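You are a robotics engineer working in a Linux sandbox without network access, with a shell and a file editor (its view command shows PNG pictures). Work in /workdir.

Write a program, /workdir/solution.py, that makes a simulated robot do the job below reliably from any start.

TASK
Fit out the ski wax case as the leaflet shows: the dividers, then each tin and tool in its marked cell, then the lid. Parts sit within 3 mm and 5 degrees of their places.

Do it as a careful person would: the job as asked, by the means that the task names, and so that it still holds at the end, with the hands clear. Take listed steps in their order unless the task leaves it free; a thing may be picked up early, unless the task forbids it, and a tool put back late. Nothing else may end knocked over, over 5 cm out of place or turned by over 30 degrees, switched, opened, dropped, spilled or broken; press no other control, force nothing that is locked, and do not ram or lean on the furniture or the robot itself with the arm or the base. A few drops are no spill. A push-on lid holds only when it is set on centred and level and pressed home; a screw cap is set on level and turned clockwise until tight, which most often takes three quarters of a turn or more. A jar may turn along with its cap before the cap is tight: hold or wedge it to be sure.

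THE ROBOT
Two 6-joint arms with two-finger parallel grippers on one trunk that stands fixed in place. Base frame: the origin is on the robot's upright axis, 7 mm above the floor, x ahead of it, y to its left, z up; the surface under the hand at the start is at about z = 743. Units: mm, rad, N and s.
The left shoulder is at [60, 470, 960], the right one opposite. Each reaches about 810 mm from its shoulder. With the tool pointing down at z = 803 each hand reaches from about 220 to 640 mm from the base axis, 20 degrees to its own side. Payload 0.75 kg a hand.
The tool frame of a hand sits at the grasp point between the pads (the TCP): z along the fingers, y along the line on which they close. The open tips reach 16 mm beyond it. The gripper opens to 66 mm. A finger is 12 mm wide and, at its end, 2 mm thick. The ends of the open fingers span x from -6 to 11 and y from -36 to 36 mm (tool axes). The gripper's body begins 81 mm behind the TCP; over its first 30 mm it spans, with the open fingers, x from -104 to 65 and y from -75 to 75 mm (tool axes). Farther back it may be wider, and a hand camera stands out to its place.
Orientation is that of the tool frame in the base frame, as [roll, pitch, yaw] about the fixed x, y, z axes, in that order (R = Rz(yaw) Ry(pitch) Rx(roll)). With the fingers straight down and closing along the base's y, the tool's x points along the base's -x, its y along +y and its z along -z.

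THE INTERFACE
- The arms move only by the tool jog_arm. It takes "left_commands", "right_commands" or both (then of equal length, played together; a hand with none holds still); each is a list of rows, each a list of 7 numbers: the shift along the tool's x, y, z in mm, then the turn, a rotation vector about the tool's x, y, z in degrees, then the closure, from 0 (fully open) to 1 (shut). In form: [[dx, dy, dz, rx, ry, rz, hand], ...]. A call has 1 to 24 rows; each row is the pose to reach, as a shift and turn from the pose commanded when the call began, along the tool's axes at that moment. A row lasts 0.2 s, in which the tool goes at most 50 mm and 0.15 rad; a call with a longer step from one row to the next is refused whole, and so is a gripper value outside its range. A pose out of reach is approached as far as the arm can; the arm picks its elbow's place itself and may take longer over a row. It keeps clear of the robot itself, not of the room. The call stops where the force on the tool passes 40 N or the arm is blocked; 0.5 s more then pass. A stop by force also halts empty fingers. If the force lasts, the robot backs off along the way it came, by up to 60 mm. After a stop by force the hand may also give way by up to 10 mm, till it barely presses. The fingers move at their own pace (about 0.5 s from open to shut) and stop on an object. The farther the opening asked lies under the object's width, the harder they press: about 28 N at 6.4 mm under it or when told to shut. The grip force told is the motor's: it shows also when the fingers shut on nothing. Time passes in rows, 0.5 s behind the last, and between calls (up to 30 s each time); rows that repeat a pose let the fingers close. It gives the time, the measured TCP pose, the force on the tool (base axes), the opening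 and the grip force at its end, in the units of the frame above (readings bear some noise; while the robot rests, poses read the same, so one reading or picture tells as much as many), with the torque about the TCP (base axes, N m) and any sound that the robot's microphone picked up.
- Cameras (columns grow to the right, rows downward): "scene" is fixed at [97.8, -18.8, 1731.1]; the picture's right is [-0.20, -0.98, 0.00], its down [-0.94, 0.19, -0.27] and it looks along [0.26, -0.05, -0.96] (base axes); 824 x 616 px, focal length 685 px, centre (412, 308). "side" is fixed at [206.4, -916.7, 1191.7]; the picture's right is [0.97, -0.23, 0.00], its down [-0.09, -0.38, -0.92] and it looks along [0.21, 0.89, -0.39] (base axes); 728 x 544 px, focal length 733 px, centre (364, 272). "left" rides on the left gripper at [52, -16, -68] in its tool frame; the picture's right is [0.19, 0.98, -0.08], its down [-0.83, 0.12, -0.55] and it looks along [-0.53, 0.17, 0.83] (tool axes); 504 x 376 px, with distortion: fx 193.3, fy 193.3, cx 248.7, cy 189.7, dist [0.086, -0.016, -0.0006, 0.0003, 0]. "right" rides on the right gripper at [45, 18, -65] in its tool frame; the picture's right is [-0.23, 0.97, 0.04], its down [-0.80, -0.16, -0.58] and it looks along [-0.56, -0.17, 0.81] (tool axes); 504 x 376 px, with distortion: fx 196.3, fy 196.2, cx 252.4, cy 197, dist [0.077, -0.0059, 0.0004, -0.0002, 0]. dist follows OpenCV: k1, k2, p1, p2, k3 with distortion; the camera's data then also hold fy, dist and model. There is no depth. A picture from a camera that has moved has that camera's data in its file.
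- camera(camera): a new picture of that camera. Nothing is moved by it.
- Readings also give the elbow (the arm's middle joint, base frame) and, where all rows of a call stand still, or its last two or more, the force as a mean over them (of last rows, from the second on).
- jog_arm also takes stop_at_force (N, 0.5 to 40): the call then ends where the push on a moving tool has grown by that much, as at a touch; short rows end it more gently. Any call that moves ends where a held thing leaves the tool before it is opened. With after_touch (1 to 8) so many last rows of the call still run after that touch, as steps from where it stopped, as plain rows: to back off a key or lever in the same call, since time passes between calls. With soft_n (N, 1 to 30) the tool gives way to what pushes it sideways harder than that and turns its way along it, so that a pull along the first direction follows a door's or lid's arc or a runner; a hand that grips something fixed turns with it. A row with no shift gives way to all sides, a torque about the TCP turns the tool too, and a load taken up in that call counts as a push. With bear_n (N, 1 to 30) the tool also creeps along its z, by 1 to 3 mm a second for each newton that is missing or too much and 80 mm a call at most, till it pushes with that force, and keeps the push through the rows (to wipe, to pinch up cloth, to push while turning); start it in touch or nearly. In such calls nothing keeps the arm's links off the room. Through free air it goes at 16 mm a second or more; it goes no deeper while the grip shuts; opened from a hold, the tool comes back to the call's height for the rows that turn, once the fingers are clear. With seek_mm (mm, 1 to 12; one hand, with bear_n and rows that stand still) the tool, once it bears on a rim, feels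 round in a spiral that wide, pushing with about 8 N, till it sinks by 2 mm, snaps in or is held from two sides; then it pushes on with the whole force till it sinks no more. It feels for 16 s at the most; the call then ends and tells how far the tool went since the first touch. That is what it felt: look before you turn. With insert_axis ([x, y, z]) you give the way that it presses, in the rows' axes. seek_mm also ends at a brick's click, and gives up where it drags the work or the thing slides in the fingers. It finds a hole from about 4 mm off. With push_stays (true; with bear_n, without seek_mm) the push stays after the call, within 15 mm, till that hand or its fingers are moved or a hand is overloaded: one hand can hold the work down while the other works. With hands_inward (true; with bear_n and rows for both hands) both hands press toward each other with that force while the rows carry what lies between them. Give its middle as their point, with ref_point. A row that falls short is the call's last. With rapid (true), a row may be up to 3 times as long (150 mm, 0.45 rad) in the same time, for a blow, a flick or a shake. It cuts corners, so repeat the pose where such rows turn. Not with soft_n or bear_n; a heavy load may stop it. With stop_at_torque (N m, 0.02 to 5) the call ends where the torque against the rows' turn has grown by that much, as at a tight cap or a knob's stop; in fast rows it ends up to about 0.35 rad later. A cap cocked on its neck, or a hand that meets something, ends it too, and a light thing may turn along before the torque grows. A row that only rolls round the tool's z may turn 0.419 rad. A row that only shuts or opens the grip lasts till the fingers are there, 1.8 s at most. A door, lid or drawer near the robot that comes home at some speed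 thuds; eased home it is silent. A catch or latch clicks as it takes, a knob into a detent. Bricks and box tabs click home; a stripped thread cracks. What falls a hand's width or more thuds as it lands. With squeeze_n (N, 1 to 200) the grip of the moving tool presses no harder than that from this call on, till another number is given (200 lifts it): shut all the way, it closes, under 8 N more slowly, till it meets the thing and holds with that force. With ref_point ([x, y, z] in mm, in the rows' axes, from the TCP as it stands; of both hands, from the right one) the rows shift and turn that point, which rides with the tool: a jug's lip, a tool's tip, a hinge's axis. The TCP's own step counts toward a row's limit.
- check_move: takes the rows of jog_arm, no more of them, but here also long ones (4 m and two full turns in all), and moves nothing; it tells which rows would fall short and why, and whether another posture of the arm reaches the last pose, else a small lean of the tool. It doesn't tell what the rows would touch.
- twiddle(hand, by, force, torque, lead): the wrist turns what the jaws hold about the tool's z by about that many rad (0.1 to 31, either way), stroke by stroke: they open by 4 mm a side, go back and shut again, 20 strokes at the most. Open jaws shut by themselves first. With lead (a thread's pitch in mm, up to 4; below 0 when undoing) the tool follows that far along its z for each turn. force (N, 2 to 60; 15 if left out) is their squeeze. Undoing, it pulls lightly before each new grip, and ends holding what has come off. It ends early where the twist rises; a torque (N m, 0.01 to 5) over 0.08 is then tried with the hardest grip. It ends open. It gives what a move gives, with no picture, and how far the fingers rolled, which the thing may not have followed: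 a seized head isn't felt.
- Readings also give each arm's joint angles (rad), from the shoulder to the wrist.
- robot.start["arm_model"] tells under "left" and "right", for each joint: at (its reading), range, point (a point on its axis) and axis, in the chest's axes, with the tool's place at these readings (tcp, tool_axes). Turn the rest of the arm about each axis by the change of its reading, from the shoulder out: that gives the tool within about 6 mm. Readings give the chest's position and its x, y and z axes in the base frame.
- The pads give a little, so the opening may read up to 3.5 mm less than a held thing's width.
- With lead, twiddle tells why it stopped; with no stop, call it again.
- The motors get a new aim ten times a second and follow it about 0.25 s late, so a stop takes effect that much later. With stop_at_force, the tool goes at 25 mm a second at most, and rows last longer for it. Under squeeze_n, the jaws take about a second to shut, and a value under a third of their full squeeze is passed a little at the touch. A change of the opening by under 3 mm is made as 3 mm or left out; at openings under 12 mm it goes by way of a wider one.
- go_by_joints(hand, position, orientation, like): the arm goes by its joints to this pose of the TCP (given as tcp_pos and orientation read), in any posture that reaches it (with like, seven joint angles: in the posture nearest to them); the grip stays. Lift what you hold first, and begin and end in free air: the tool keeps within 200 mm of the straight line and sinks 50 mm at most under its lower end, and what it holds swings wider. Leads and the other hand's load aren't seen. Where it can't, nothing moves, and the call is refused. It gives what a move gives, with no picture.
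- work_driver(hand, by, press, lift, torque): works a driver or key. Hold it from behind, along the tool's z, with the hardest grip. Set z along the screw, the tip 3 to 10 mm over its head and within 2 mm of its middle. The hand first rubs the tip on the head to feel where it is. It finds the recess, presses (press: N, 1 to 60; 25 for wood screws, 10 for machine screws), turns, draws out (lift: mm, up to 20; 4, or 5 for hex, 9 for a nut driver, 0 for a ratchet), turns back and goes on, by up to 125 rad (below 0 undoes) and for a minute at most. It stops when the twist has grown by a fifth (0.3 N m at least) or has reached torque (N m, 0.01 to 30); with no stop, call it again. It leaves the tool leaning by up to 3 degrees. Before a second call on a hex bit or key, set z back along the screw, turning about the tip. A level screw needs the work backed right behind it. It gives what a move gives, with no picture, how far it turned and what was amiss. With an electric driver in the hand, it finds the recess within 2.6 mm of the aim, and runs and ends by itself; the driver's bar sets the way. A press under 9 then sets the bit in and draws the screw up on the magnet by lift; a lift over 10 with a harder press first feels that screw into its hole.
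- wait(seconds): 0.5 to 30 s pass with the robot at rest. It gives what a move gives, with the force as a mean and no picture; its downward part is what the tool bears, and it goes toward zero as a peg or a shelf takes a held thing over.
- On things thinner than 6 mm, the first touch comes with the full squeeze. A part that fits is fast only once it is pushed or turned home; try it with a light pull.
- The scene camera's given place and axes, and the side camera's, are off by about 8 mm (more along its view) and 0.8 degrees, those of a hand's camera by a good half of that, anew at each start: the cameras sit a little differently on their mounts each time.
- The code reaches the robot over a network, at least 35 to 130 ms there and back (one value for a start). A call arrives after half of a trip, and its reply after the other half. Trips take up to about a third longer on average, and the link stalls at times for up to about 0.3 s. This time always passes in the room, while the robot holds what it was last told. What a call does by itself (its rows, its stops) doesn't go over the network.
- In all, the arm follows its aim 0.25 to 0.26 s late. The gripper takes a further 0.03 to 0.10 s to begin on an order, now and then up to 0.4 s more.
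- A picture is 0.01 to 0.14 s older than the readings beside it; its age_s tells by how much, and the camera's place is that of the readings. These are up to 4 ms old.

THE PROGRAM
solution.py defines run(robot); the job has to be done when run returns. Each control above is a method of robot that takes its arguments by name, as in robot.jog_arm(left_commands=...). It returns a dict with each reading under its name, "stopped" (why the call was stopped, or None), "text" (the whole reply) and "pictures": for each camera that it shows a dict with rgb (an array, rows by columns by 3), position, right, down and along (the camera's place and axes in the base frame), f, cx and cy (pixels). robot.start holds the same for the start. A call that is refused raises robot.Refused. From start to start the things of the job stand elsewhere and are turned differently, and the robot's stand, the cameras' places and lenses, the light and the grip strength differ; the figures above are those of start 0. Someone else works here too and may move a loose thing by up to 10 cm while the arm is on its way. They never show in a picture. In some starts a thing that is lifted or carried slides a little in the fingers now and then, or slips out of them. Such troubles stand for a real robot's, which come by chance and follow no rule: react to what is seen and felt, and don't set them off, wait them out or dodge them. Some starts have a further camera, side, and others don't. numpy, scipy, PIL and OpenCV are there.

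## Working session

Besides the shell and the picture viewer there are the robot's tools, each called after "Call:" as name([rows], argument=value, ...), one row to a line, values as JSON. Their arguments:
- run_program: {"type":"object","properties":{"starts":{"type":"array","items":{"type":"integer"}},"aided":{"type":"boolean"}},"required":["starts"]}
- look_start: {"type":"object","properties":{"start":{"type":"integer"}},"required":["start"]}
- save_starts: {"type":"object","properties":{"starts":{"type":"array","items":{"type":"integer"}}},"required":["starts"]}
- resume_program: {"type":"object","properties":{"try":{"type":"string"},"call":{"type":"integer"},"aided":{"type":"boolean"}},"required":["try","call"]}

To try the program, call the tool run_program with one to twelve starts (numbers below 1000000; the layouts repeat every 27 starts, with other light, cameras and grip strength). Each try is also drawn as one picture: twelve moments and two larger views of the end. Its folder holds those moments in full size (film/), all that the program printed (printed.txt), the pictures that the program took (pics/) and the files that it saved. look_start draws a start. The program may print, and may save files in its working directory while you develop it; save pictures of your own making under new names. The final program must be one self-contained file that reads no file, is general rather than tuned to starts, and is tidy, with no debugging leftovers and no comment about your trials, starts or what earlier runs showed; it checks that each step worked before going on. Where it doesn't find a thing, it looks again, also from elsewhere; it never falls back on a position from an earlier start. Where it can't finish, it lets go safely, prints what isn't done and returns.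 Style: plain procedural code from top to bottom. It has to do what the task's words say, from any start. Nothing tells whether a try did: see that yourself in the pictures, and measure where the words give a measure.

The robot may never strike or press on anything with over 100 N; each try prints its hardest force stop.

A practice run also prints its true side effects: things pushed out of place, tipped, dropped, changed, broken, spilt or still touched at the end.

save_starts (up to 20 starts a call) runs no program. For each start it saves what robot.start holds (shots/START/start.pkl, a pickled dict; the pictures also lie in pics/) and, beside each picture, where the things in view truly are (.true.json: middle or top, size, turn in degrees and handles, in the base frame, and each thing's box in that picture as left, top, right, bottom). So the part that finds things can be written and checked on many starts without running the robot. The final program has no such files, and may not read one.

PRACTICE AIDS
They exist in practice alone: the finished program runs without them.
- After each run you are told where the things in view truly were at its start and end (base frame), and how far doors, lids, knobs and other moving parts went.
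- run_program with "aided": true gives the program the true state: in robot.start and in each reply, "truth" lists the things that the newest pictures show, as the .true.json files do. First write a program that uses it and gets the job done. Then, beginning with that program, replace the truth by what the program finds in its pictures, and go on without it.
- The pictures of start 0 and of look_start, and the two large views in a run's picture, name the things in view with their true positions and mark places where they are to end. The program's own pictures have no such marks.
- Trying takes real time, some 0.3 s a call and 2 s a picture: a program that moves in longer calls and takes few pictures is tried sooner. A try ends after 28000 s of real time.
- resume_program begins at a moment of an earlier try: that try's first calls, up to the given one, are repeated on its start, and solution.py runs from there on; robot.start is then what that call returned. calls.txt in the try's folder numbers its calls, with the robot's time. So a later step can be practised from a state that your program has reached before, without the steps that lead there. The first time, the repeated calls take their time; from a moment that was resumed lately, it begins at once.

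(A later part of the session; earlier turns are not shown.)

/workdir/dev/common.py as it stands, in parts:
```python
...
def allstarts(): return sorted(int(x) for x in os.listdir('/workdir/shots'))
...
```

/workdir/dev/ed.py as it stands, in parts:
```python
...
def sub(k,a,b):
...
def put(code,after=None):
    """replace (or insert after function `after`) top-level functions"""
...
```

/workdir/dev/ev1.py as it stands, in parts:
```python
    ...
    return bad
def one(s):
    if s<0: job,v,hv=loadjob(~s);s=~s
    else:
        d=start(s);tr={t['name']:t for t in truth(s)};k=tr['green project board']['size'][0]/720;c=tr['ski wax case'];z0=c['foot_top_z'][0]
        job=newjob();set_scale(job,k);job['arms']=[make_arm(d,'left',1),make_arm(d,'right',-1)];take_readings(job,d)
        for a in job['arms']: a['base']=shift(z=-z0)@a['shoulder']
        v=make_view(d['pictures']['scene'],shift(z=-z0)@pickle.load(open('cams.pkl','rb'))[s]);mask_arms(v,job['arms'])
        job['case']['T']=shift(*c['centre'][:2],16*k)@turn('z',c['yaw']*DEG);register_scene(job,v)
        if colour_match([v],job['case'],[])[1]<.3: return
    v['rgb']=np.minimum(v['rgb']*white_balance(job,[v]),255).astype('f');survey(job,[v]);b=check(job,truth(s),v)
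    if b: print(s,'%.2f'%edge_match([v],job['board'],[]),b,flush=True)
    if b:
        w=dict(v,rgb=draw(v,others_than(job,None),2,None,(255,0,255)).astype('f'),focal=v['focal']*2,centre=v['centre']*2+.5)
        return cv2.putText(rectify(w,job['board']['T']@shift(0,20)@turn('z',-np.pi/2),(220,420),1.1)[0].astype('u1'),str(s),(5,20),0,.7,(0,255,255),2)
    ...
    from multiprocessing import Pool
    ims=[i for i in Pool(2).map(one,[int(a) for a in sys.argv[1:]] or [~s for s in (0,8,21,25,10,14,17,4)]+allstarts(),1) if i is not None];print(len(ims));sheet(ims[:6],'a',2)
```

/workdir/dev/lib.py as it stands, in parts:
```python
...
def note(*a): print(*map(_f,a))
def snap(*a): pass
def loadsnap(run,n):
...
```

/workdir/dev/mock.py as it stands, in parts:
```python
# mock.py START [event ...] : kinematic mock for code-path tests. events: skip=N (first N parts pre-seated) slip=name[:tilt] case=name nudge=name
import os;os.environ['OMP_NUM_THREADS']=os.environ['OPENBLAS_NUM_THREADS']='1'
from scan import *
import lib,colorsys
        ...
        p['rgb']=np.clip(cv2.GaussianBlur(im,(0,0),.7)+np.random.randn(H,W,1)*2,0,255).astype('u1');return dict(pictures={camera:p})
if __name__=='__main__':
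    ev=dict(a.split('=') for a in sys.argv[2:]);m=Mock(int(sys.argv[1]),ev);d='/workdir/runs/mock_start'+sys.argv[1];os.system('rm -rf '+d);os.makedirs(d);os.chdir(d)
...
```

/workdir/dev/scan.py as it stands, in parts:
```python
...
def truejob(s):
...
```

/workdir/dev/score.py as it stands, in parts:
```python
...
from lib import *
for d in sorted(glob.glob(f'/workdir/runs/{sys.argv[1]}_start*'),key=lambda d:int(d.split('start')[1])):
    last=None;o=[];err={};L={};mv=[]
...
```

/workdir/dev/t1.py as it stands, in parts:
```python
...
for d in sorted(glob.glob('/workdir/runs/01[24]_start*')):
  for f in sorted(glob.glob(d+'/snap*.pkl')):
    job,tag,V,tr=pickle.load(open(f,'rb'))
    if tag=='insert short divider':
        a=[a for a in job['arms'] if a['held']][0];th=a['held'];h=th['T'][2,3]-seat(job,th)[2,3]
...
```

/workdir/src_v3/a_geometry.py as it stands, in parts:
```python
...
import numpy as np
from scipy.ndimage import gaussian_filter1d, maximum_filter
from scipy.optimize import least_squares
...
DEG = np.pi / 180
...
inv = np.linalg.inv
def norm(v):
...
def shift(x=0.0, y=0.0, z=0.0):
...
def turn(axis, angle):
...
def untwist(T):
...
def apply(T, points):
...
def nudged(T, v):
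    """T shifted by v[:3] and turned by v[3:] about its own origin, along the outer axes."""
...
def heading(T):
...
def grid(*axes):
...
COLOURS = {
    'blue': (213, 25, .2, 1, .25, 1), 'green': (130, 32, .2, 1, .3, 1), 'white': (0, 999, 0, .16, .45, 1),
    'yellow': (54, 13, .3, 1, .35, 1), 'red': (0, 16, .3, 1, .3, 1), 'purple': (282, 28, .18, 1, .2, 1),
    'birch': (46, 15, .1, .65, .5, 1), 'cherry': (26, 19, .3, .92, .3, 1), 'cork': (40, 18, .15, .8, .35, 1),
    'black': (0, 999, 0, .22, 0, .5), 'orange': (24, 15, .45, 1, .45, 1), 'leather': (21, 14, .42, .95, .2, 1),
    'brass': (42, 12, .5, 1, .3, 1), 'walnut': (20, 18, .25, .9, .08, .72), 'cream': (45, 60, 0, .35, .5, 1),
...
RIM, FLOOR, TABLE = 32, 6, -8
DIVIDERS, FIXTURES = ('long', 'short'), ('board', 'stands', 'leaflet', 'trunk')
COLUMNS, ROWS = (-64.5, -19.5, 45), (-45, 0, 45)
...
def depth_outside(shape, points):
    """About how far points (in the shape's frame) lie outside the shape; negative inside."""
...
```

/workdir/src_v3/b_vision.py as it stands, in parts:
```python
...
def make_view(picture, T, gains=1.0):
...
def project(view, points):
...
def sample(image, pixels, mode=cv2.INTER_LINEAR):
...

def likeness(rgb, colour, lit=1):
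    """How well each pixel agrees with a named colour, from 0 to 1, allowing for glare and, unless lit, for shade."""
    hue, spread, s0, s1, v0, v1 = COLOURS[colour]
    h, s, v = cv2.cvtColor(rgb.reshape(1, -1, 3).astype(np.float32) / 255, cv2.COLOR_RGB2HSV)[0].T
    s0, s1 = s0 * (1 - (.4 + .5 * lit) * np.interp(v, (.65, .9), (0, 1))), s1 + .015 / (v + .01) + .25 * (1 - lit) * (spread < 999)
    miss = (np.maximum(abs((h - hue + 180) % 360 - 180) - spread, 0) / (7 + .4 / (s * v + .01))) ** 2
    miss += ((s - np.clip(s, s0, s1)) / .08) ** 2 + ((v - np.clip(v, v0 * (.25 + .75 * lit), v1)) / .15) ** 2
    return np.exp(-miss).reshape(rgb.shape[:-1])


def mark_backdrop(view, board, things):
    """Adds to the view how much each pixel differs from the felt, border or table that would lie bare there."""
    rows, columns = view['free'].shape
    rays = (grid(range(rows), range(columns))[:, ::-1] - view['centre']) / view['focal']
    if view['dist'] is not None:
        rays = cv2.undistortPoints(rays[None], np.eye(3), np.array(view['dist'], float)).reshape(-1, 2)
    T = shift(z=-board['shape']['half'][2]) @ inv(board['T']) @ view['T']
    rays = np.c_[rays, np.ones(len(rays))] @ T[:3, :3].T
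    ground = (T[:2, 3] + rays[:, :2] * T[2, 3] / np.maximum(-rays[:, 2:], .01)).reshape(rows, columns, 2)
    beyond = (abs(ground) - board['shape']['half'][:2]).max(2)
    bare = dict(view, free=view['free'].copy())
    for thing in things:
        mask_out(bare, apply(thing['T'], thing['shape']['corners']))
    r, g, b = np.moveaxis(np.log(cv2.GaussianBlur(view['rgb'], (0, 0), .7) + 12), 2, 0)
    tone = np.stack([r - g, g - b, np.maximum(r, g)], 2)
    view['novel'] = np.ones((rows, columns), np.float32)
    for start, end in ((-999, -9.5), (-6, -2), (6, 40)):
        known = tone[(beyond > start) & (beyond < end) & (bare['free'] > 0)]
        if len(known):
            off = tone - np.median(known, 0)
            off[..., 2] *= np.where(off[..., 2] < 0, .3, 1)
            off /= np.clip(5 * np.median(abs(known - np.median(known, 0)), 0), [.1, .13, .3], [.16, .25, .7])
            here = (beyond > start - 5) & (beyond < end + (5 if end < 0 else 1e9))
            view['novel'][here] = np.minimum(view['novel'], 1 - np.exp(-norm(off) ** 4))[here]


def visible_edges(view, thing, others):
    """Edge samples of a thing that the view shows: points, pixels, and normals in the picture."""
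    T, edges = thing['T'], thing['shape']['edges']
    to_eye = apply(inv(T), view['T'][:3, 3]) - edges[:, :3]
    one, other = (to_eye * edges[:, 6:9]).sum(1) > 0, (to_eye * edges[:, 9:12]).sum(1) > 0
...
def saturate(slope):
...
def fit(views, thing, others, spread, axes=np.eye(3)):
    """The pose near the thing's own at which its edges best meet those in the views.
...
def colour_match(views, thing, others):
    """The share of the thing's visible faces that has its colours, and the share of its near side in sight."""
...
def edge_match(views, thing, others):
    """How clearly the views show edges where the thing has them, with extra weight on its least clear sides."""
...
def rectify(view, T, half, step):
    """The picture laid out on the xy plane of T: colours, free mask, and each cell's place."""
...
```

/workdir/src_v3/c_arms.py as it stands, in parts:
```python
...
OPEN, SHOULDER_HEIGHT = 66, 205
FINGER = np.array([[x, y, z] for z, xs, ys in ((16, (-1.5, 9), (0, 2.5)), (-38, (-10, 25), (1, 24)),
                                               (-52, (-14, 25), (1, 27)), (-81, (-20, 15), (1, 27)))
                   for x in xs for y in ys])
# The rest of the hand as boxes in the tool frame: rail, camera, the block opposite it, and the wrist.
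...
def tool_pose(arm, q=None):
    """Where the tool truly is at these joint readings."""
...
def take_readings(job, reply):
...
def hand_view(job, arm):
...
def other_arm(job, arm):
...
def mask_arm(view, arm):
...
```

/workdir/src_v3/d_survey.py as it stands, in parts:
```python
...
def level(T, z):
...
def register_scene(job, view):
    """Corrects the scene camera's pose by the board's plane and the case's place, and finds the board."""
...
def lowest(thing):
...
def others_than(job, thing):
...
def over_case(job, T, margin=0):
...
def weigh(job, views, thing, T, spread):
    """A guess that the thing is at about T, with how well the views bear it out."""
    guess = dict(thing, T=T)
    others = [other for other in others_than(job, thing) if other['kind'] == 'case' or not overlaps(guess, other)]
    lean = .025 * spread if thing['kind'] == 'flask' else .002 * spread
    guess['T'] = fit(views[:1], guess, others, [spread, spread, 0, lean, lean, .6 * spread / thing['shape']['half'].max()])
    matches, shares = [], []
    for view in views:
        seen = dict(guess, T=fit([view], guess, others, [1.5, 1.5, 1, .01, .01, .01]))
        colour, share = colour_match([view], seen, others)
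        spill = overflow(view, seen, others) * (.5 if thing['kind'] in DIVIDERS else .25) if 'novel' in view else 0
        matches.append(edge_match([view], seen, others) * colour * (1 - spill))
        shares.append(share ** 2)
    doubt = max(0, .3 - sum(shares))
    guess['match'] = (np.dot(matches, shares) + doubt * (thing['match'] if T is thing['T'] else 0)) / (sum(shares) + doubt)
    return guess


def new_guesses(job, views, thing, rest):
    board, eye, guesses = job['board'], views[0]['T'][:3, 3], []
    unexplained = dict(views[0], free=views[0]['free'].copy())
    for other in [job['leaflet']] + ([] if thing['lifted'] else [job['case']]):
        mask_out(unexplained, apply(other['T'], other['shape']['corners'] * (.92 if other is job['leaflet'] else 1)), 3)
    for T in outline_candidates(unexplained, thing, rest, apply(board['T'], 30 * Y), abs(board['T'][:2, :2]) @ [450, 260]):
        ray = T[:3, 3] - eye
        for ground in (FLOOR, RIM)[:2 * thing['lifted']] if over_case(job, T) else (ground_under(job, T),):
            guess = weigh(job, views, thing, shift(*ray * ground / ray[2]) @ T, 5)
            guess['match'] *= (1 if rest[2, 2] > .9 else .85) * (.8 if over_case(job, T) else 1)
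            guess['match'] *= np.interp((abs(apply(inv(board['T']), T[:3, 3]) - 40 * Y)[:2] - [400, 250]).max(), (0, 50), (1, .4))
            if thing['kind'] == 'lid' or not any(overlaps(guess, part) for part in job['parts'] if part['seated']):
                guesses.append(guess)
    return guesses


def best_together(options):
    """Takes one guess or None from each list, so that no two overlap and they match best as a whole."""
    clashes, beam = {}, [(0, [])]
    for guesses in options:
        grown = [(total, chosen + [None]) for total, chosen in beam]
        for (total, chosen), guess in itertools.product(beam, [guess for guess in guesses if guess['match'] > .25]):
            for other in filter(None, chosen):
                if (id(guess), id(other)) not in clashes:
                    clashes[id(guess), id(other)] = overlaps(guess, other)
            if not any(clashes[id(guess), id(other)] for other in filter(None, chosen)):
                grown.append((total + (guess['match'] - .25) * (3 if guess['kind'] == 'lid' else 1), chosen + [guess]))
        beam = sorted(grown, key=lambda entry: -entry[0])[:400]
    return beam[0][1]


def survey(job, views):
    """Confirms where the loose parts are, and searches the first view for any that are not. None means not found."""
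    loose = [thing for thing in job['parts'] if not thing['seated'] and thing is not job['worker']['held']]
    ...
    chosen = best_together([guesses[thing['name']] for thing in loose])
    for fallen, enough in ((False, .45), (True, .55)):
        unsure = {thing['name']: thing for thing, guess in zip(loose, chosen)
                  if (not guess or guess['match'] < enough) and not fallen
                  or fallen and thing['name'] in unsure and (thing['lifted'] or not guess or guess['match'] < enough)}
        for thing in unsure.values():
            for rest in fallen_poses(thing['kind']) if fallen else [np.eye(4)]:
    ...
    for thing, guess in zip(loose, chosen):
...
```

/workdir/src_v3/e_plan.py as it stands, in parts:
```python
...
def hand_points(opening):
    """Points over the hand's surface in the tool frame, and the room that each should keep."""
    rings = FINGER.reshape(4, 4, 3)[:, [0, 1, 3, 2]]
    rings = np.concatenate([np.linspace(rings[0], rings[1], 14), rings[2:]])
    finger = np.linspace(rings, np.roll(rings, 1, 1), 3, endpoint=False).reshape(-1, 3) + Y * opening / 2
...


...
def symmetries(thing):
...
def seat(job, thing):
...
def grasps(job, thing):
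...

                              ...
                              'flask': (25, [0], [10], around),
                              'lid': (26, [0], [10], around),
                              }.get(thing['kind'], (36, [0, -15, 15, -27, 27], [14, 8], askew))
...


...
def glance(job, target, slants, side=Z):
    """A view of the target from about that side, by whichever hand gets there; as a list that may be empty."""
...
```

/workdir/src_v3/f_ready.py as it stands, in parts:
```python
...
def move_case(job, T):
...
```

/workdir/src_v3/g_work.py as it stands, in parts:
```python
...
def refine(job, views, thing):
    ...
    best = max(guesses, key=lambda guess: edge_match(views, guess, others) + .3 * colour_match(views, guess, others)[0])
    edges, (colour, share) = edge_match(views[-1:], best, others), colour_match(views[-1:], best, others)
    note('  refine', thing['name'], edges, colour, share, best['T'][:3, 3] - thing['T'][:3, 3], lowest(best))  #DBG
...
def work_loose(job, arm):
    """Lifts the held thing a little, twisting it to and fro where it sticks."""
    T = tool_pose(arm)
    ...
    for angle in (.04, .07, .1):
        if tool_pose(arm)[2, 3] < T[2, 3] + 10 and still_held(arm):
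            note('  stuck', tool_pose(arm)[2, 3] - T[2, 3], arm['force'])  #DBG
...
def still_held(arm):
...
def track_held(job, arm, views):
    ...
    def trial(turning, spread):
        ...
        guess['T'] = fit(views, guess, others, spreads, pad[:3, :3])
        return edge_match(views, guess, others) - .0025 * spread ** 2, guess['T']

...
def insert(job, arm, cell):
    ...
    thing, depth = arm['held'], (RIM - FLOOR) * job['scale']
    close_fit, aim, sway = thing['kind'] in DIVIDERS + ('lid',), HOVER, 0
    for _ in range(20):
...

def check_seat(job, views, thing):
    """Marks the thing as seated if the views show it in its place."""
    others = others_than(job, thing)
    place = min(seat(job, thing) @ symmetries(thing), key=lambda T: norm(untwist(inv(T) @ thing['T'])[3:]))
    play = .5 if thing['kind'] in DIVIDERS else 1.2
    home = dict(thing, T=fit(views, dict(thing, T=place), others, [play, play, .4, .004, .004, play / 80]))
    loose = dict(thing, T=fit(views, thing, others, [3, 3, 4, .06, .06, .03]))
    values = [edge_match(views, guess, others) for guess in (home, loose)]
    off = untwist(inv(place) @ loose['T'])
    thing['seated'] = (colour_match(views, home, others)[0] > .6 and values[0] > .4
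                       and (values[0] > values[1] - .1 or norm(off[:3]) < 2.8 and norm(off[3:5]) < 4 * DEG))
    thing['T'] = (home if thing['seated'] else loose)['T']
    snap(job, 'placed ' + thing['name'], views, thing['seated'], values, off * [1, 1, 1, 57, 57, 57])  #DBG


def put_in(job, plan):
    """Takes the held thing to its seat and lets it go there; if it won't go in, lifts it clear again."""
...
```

```bash
cd /workdir/dev; cat > e1.py <<'E'
from ed import *
sub('c',"""FINGER = np.array([[x, y, z] for z, xs, ys in ((16, (-1.5, 9), (0, 2.5)), (-38, (-10, 25), (1, 24)),
                                               (-52, (-14, 25), (1, 27)), (-81, (-20, 15), (1, 27)))
                   for x in xs for y in ys])""","""# A finger's cross-sections from the tip up: z, the span in x, and the span in y outward from its pad.
FINGER_SECTIONS = [(16, (-2, 9), (0, 2.5)), (-5, (-10.5, 15), (0, 11)), (-38, (-12, 25), (1, 24)),
                   (-52, (-14, 25), (1, 27)), (-81, (-20, 15), (1, 27))]
FINGER = np.concatenate([grid(xs, ys, [z]) for z, xs, ys in FINGER_SECTIONS])""")
sub('e',"""    rings = FINGER.reshape(4, 4, 3)[:, [0, 1, 3, 2]]
    rings = np.concatenate([np.linspace(rings[0], rings[1], 14), rings[2:]])""","""    rings = FINGER.reshape(-1, 4, 3)[:, [0, 1, 3, 2]]
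    rings = np.concatenate([np.linspace(*rings[:2], 6, endpoint=False), np.linspace(*rings[1:3], 8), rings[3:]])""")
sub('e',"'lid': (26, [0], [10], around)","'lid': (26, [0], [13, 10], around)")
sub('g',"""        if tool_pose(arm)[2, 3] < T[2, 3] + 10 and still_held(arm):""","""        if tool_pose(arm)[2, 3] < T[2, 3] + 10 and still_held(arm) and arm['held']['kind'] in DIVIDERS:""")
sub('g',"Lifts the held thing a little, twisting it to and fro where it sticks.","Lifts the held thing a little; a divider that sticks in its stands is twisted to and fro.")
sub('g',"""    edges, (colour, share) = edge_match(views[-1:]""","""    best['T'] = fit(views[-1:], best, others, [1.2, 1.2, .8, .003, .003, spin])
    edges, (colour, share) = edge_match(views[-1:]""")
put('''
def likeness(rgb, colour, lit=1):
    """How well each pixel agrees with a named colour, from 0 to 1, allowing for glare if lit and for shade if not."""
    hue, spread, s0, s1, v0, v1 = COLOURS[colour]
    h, s, v = cv2.cvtColor(rgb.reshape(1, -1, 3).astype(np.float32) / 255, cv2.COLOR_RGB2HSV)[0].T
    s0 = s0 * (1 - (.4 + .5 * lit) * np.interp(v, (.65, .9), (0, 1)))
    s1 = s1 + .015 / (v + .01) + .25 * (1 - lit) * (spread < 999)
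    v0, v1 = v0 * (.25 + .75 * lit), v1 + .25 * lit * (colour == 'black')
    miss = (np.maximum(abs((h - hue + 180) % 360 - 180) - spread, 0) / (7 + .4 / (s * v + .01))) ** 2
    miss += ((s - np.clip(s, s0, s1)) / .08) ** 2 + ((v - np.clip(v, v0, v1)) / .15) ** 2
    return np.exp(-miss).reshape(rgb.shape[:-1])


def look_closer(job, view, thing):
    """Looks with the hands' cameras for a thing that is in doubt: where it seems to be, then all over the table."""
    spots, views = list(apply(job['board']['T'], grid([-230, 0, 230], [130, -70], [20]))), [view]
    for target in spots if thing['T'] is None else [thing['T'][:3, 3]] + spots:
        if thing['match'] < sure_match(thing):
            views = glance(job, target, (0, 15, 30, 45)) + views
            survey(job, views)
            snap(job, 'closer', views[:1], thing['name'], thing['match'])  #DBG


def find_case(job, view):
    """Checks in the scene's view that the case is where it was, and searches round there if not."""
    case, others = filled_case(job)

    def trial(T, spread):
        guess = dict(case, T=fit([view], dict(case, T=T), others, [spread, spread, 0, 0, 0, spread / 150]))
        return edge_match([view], guess, others) * colour_match([view], guess, others)[0], guess['T']

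    if job['parts'][-1]['T'] is not None and over_case(job, job['parts'][-1]['T']):
        return
    value, T = trial(case['T'], 3)
    note('find_case', value, untwist(inv(case['T']) @ T))  #DBG
    if value < .42:
        starts = [nudged(case['T'], [x, y, 0, 0, 0, angle]) for x, y, angle in
                  grid(range(-100, 101, 25), range(-100, 101, 25), np.arange(-.5, .51, .25)) if np.hypot(x, y) < 115]
        found, elsewhere = trial(max((trial(start, 12) for start in starts), key=lambda entry: entry[0])[1], 3)
        note('SEARCHED', found, untwist(inv(case['T']) @ elsewhere))  #DBG
        T = elsewhere if found > value + .08 else T
    if norm(apply(T - case['T'], case['shape']['corners'])).max() > 3:
        move_case(job, T)


def filled_case(job):
    """The case as one body with all that is seated in it, and the other things."""
    case, shape = job['case'], dict(job['case']['shape'], rounding=.5)
    for thing in job['parts']:
        if thing['seated']:
            T, own = inv(case['T']) @ thing['T'], thing['shape']
            R, t = T[:3, :3].T, T[:3, 3]
            shape['first'] = shape['first'] + [k + len(shape['normals']) for k in own['first']]
            added = dict(normals=own['normals'] @ R, offsets=own['offsets'] + own['normals'] @ R @ t,
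                         edges=own['edges'] @ block_diag(R, R, R, R, 1, 1) + np.pad(t, (0, 11)),
                         faces=own['faces'] @ block_diag(R, R) + np.pad(t, (0, 3)),
                         colours=[colour or thing['colour'] for colour in own['colours']])
            shape.update({key: np.concatenate([shape[key], added[key]]) for key in added})
    return dict(case, shape=shape), [thing for thing in others_than(job, case) if not thing['seated']]


def watch(job, arm, thing):
    """Views from both hands, by which the case's pose is brought up to date. None if they don't show it near there."""
    (case, others), is_lid = filled_case(job), thing['kind'] == 'lid'
    views = [hand_view(job, one) for one in (arm, other_arm(job, arm)) if not one['parked']]
    if is_lid and (lowest(thing) < RIM * job['scale'] - 4 or len(views) < 2):
        return views
    for spread, view in itertools.product((2, 9), views[is_lid:]):
        T = fit([view], case, others, [spread, spread, 0, 0, 0, spread / 160])
        value, moved = edge_match([view], dict(case, T=T), others), norm((T - case['T'])[:3, 3]) > 2.5
        note('  track_case', view is views[0], value, untwist(inv(case['T']) @ T) * [1, 1, 1, 57, 57, 57])  #DBG
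        if value > .4 + .1 * moved + .1 * (view is views[0]):
            if view is views[is_lid] or moved:
                move_case(job, T)
                case['T'] = T
            break
    else:
        snap(job, 'no case', views)  #DBG
        return None
    for view in views[1:]:
        T = fit([view], case, others, [1, 1, 1, .004, .004, .004])
        note('  side', edge_match([view], dict(case, T=T), others), untwist(inv(case['T']) @ T) * [1, 1, 1, 57, 57, 57])  #DBG
        view['T'] = case['T'] @ inv(T) @ view['T']
    return views
''')
sub('a','from scipy.ndimage','from scipy.linalg import block_diag\nfrom scipy.ndimage')
put('''
def sure_match(thing):
    """The match from which a guess is trusted; more is asked after setbacks."""
    return min(.45 + .04 * thing['setbacks'], .65)
''','best_together')
sub('d',"""    for fallen, enough in ((False, .45), (True, .55)):
        unsure = {thing['name']: thing for thing, guess in zip(loose, chosen)
                  if (not guess or guess['match'] < enough) and not fallen
                  or fallen and thing['name'] in unsure and (thing['lifted'] or not guess or guess['match'] < enough)}
""","""    unsure = guesses
    for fallen in (False, True):
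        unsure = {thing['name']: thing for thing, guess in zip(loose, chosen) if thing['name'] in unsure
                  and (not guess or guess['match'] < sure_match(thing) + .1 * fallen or fallen and thing['lifted'])}
""")
sub('d',"shares.append(share ** 2)","shares.append(share ** 2 * (1 if view['dist'] is None else 2))")
sub('d',"- [400, 250]).max(), (0, 50), (1, .4))","- [370, 240]).max(), (0, 60), (1, .5))")
sub('g',".0025 * spread ** 2",".0035 * spread ** 2")
E
python e1.py; cat > ev3.py <<'E'
# ev3.py RUN : compare case-only and filled-case tracking on recorded insert snaps
import os;os.environ['OMP_NUM_THREADS']=os.environ['OPENBLAS_NUM_THREADS']='1'
from lib import *
def one(d):
    out=[]
    for f in sorted(glob.glob(d+'/snap*.pkl')):
        if not pickle.load(open(f,'rb'))[1].startswith(('insert cork','insert brush','insert flask','no case','insert yellow','insert short')): continue
        job,tag,V=loadsnap(d.split('/')[-1],int(f[-7:-4]))
        if len(V)<2: continue
        r=[]
        for case,others in ((job['case'],others_than(job,job['case'])),filled_case(job)):
            Ts=[fit([v],case,others,[2,2,0,0,0,2/160]) for v in V]
            r+=[edge_match([v],dict(case,T=T),others) for v,T in zip(V,Ts)]+[norm((Ts[0]-Ts[1])[:3,3])]
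        out.append((tag[:12],r))
    return out
if __name__=='__main__':
    from multiprocessing import Pool
    R=sum(Pool(2).map(one,glob.glob(f'/workdir/runs/{sys.argv[1]}_start*'),1),[])
    for t in sorted({t for t,_ in R}):
        A=np.array([r for u,r in R if u==t]);print(t,len(A),'mean',A.mean(0).round(2),'min',A.min(0).round(2)[[0,1,3,4]],'max',A.max(0).round(2)[[2,5]])
E
time python ev3.py 014
```

```text
insert brush 21 mean [0.63 0.64 0.13 0.63 0.7  0.41] min [0.52 0.53 0.39 0.66] max [0.79 1.13]
insert cork 24 mean [0.72 0.67 0.04 0.73 0.71 0.3 ] min [0.57 0.6  0.55 0.62] max [0.1  0.61]
insert flask 26 mean [0.52 0.59 0.74 0.62 0.67 0.82] min [0.   0.42 0.5  0.6 ] max [4.3  3.19]
insert short 68 mean [0.78 0.68 0.1  0.8  0.74 0.19] min [0.45 0.5  0.43 0.59] max [1.61 1.71]
insert yello 24 mean [0.77 0.74 0.06 0.75 0.77 0.22] min [0.5  0.62 0.61 0.69] max [0.45 0.81]
no case 2 mean [0.42 0.4  4.11 0.61 0.61 0.97] min [0.38 0.35 0.53 0.57] max [6.97 1.06]
real	0m26.811s
user	0m46.157s
sys	0m2.043s
```

```bash
cd /workdir/dev; cat > e1.py <<'E'
from ed import *
put('''
def check_seat(job, views, thing):
    """Marks the thing as seated if the views show it down in its place, and near enough to the middle of it."""
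    others = others_than(job, thing)
    place = min(seat(job, thing) @ symmetries(thing), key=lambda T: norm(untwist(inv(T) @ thing['T'])[3:]))
    play = dict(long=.5, short=.5, lid=3).get(thing['kind'], 1.2)
    home = dict(thing, T=fit(views, dict(thing, T=place), others, [play, play, .4, .004, .004, play / 80]))
    loose = dict(thing, T=fit(views, thing, others, [3, 3, 4, .06, .06, .03]))
    values = [edge_match(views, guess, others) for guess in (home, loose)]
    off = untwist(inv(place) @ loose['T'])
    down = values[0] > values[1] - .1 or norm(off[:3]) < 2.8 and norm(off[3:5]) < 4 * DEG
    centred = norm((home['T'] - place)[:2, 3]) < 2.4 + .15 * thing['setbacks'] or thing['kind'] in CLOSE_FITS
    thing['seated'] = colour_match(views, home, others)[0] > .6 and values[0] > .4 and down and centred
    thing['T'] = (home if thing['seated'] else loose)['T']
    snap(job, 'placed ' + thing['name'], views, thing['seated'], values, off * [1, 1, 1, 57, 57, 57], norm((home['T'] - place)[:2, 3]), colour_match(views, home, others)[0])  #DBG
''')
sub('a',"""DIVIDERS, FIXTURES = ('long', 'short'), ('board', 'stands', 'leaflet', 'trunk')""","""DIVIDERS, CLOSE_FITS, FIXTURES = ('long', 'short'), ('long', 'short', 'lid'), ('board', 'stands', 'leaflet', 'trunk')""")
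sub('g',"in DIVIDERS + ('lid',)","in CLOSE_FITS")
E
python e1.py; python - <<'E'
s=open('ev1.py').read()
a=s.index("def one(s)");b=s.index("    v['rgb']=np.minimum")
s=s[:a]+'''def one(s):
    job,d,z0=truejob(s);take_readings(job,d)
    for p in job['parts']: p['T']=None
    v=make_view(d['pictures']['scene'],shift(z=-z0)@pickle.load(open('cams.pkl','rb'))[s])
    for a in job['arms']: mask_arm(v,a)
    if colour_match([v],job['case'],[])[1]<.3: return
    register_scene(job,v)
'''+s[b:]
s=s.replace("from lib import *\nfrom prep import newjob","from scan import *").replace("[~s for s in (0,8,21,25,10,14,17,4)]+allstarts()","[s for s in allstarts() if s in pickle.load(open('cams.pkl','rb'))]")
open('ev1.py','w').write(s)
E
time timeout 560 python ev1.py 2>&1 | cut -c1-200
```

```text
4 0.80 ['brush e999 m0 true e65 c76 o48']
15 0.46 ['white tin e12 m38 true e94 c97 o5', 'yellow tin e177 m26 true e73 c41 o96']
19 0.74 ['short divider e43 m62 true e54 c99 o9']
32 0.37 ['purple tin e8 m65 true e67 c94 o0']
34 0.62 ['short divider e43 m51 true e53 c99 o13']
40 0.61 ['short divider e49 m59 true e53 c99 o10', 'short divider e77 m59 true e50 c99 o15']
63 0.56 ['short divider e43 m41 true e50 c99 o12']
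7
real	5m26.069s
user	10m28.867s
sys	0m5.576s
```

View /workdir/v/a.png

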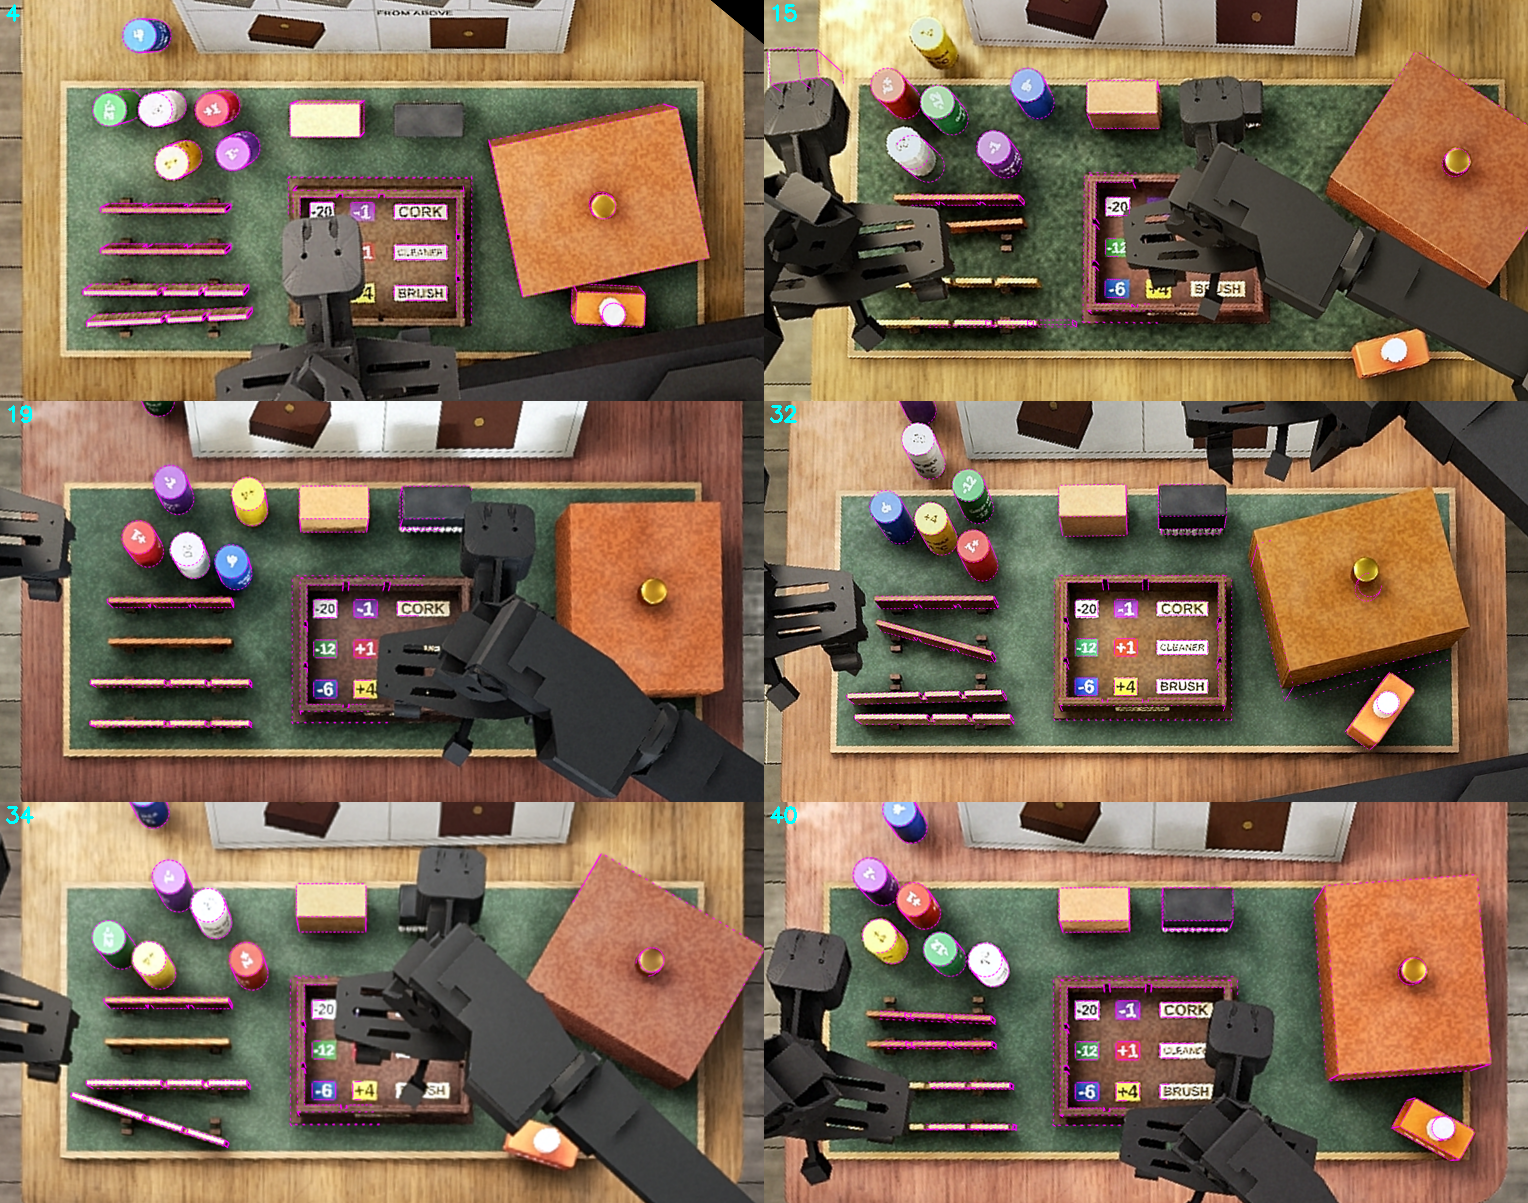

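```bash
cd /workdir/dev; cat > e1.py <<'E'
from ed import *
put('''
def outline_candidates(view, thing, rest, frame, half):
    """Poses, turned from the rest pose about the upright, where the thing's outline and colour seem to show."""
    kind, upright = thing['kind'], abs(rest[2, 2]) > .9
    step, count = (3.5, 3) if kind == 'lid' else (2, 10)
    size = abs(rest[:3, :3]) @ thing['shape']['half']
    height = size[2] * (1 if kind == 'tin' and not upright else 1.5 if kind in ('flask', 'lid') and upright else 2)
    rgb, free, points = rectify(view, frame @ shift(z=height), half, step)
    dx, dy = (cv2.Sobel(rgb, -1, i, 1 - i) / 8 for i in (0, 1))
    power = (dx ** 2 + dy ** 2).sum(2) + 1e-6
    strength = 1.5 * saturate(power ** .5) ** 2 * free
    middles = project(view, points + (kind == 'tin') * (size[2] - height) * Z)
    colour = likeness(sample(view['rgb'], middles), thing['colour'], .7) * (.2 + .8 * sample(view['novel'], middles))
    maps = [strength, strength * (dx ** 2 - dy ** 2).sum(2) / power, strength * (2 * dx * dy).sum(2) / power,
            colour * free]
    reach = np.arange(-(norm(size[:2]) + 9) // step, (norm(size[:2]) + 9) // step + 2) * step
    cells = grid(reach, reach, [0]).reshape(len(reach), len(reach), 3)
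    is_round = kind == 'tin' and upright
    angles = np.zeros(1) if is_round else np.arange(0, np.pi, max(3.5 / size[:2].max(), 3 * DEG))
    scores = []
    for angle in angles:
        if is_round:
            outside, normal, share = norm(cells) - size[0], np.arctan2(cells[..., 1], cells[..., 0]), 1
        else:
            beyond = abs(apply(turn('z', -angle), cells))[..., :2] - size[:2]
            outside, normal, share = beyond.max(2), angle + beyond.argmax(2) * np.pi / 2, size[beyond.argmax(2)] ** .6
        rim, inner, outer = np.exp(-(outside / step) ** 2) * share, outside < -.5, (abs(outside - 6) < 3) * share
        rim = rim / rim.sum()
        kernels = [.3 * rim, .7 * rim * np.cos(2 * normal), .7 * rim * np.sin(2 * normal),
                   inner / inner.sum() - .5 * outer / outer.sum()]
        scores.append(sum(cv2.filter2D(m.astype(np.float32), -1, k.astype(np.float32), borderType=cv2.BORDER_CONSTANT)
                          for m, k in zip(maps, kernels)))
    best, which = np.max(scores, 0), np.argmax(scores, 0)
    peaks = np.argwhere(best == maximum_filter(best, 13))
    poses = []
    for i, j in peaks[np.argsort(-best[tuple(peaks.T)])]:
        T = shift(*points[i, j, :2], size[2]) @ turn('z', heading(frame) + angles[which[i, j]]) @ rest
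        if all(depth_outside(thing['shape'], apply(inv(P), T[:3, 3])) > 3 for P in poses):
            poses.append(T)
        if len(poses) == count:
            break
    return poses
''')
sub('d',"""outline_candidates(unexplained, thing, rest, apply(board['T'], 30 * Y), abs(board['T'][:2, :2]) @ [450, 260]):""","""outline_candidates(unexplained, thing, rest, level(board['T'], 0) @ shift(y=55), (410, 275)):""")
E
python e1.py; time timeout 560 python ev1.py 4 15 19 32 34 40 63 13 2>&1 | cut -c1-200
```

```text
4 0.80 ['brush e8 m32 true e65 c76 o48']
15 0.46 ['white tin e13 m38 true e94 c97 o5', 'yellow tin e999 m0 true e73 c41 o96']
32 0.37 ['purple tin e8 m69 true e67 c94 o0']
40 0.61 ['short divider e29 m74 true e50 c99 o15']
4
real	0m47.231s
user	1m21.976s
sys	0m0.646s
```

```bash
cd /workdir; python build.py; cd dev; timeout 300 python mock.py 44 skip=11 2>&1 | tail -3; python sm.py mock
```

```text
1655 lines
SHADOW edge_profiles line
SHADOW edge_profiles run
The case is fitted out and closed.
[]
0:  fla lid | 77s 0min
44:  bru*(20) bru~~ fla lid | 147s 0min
```

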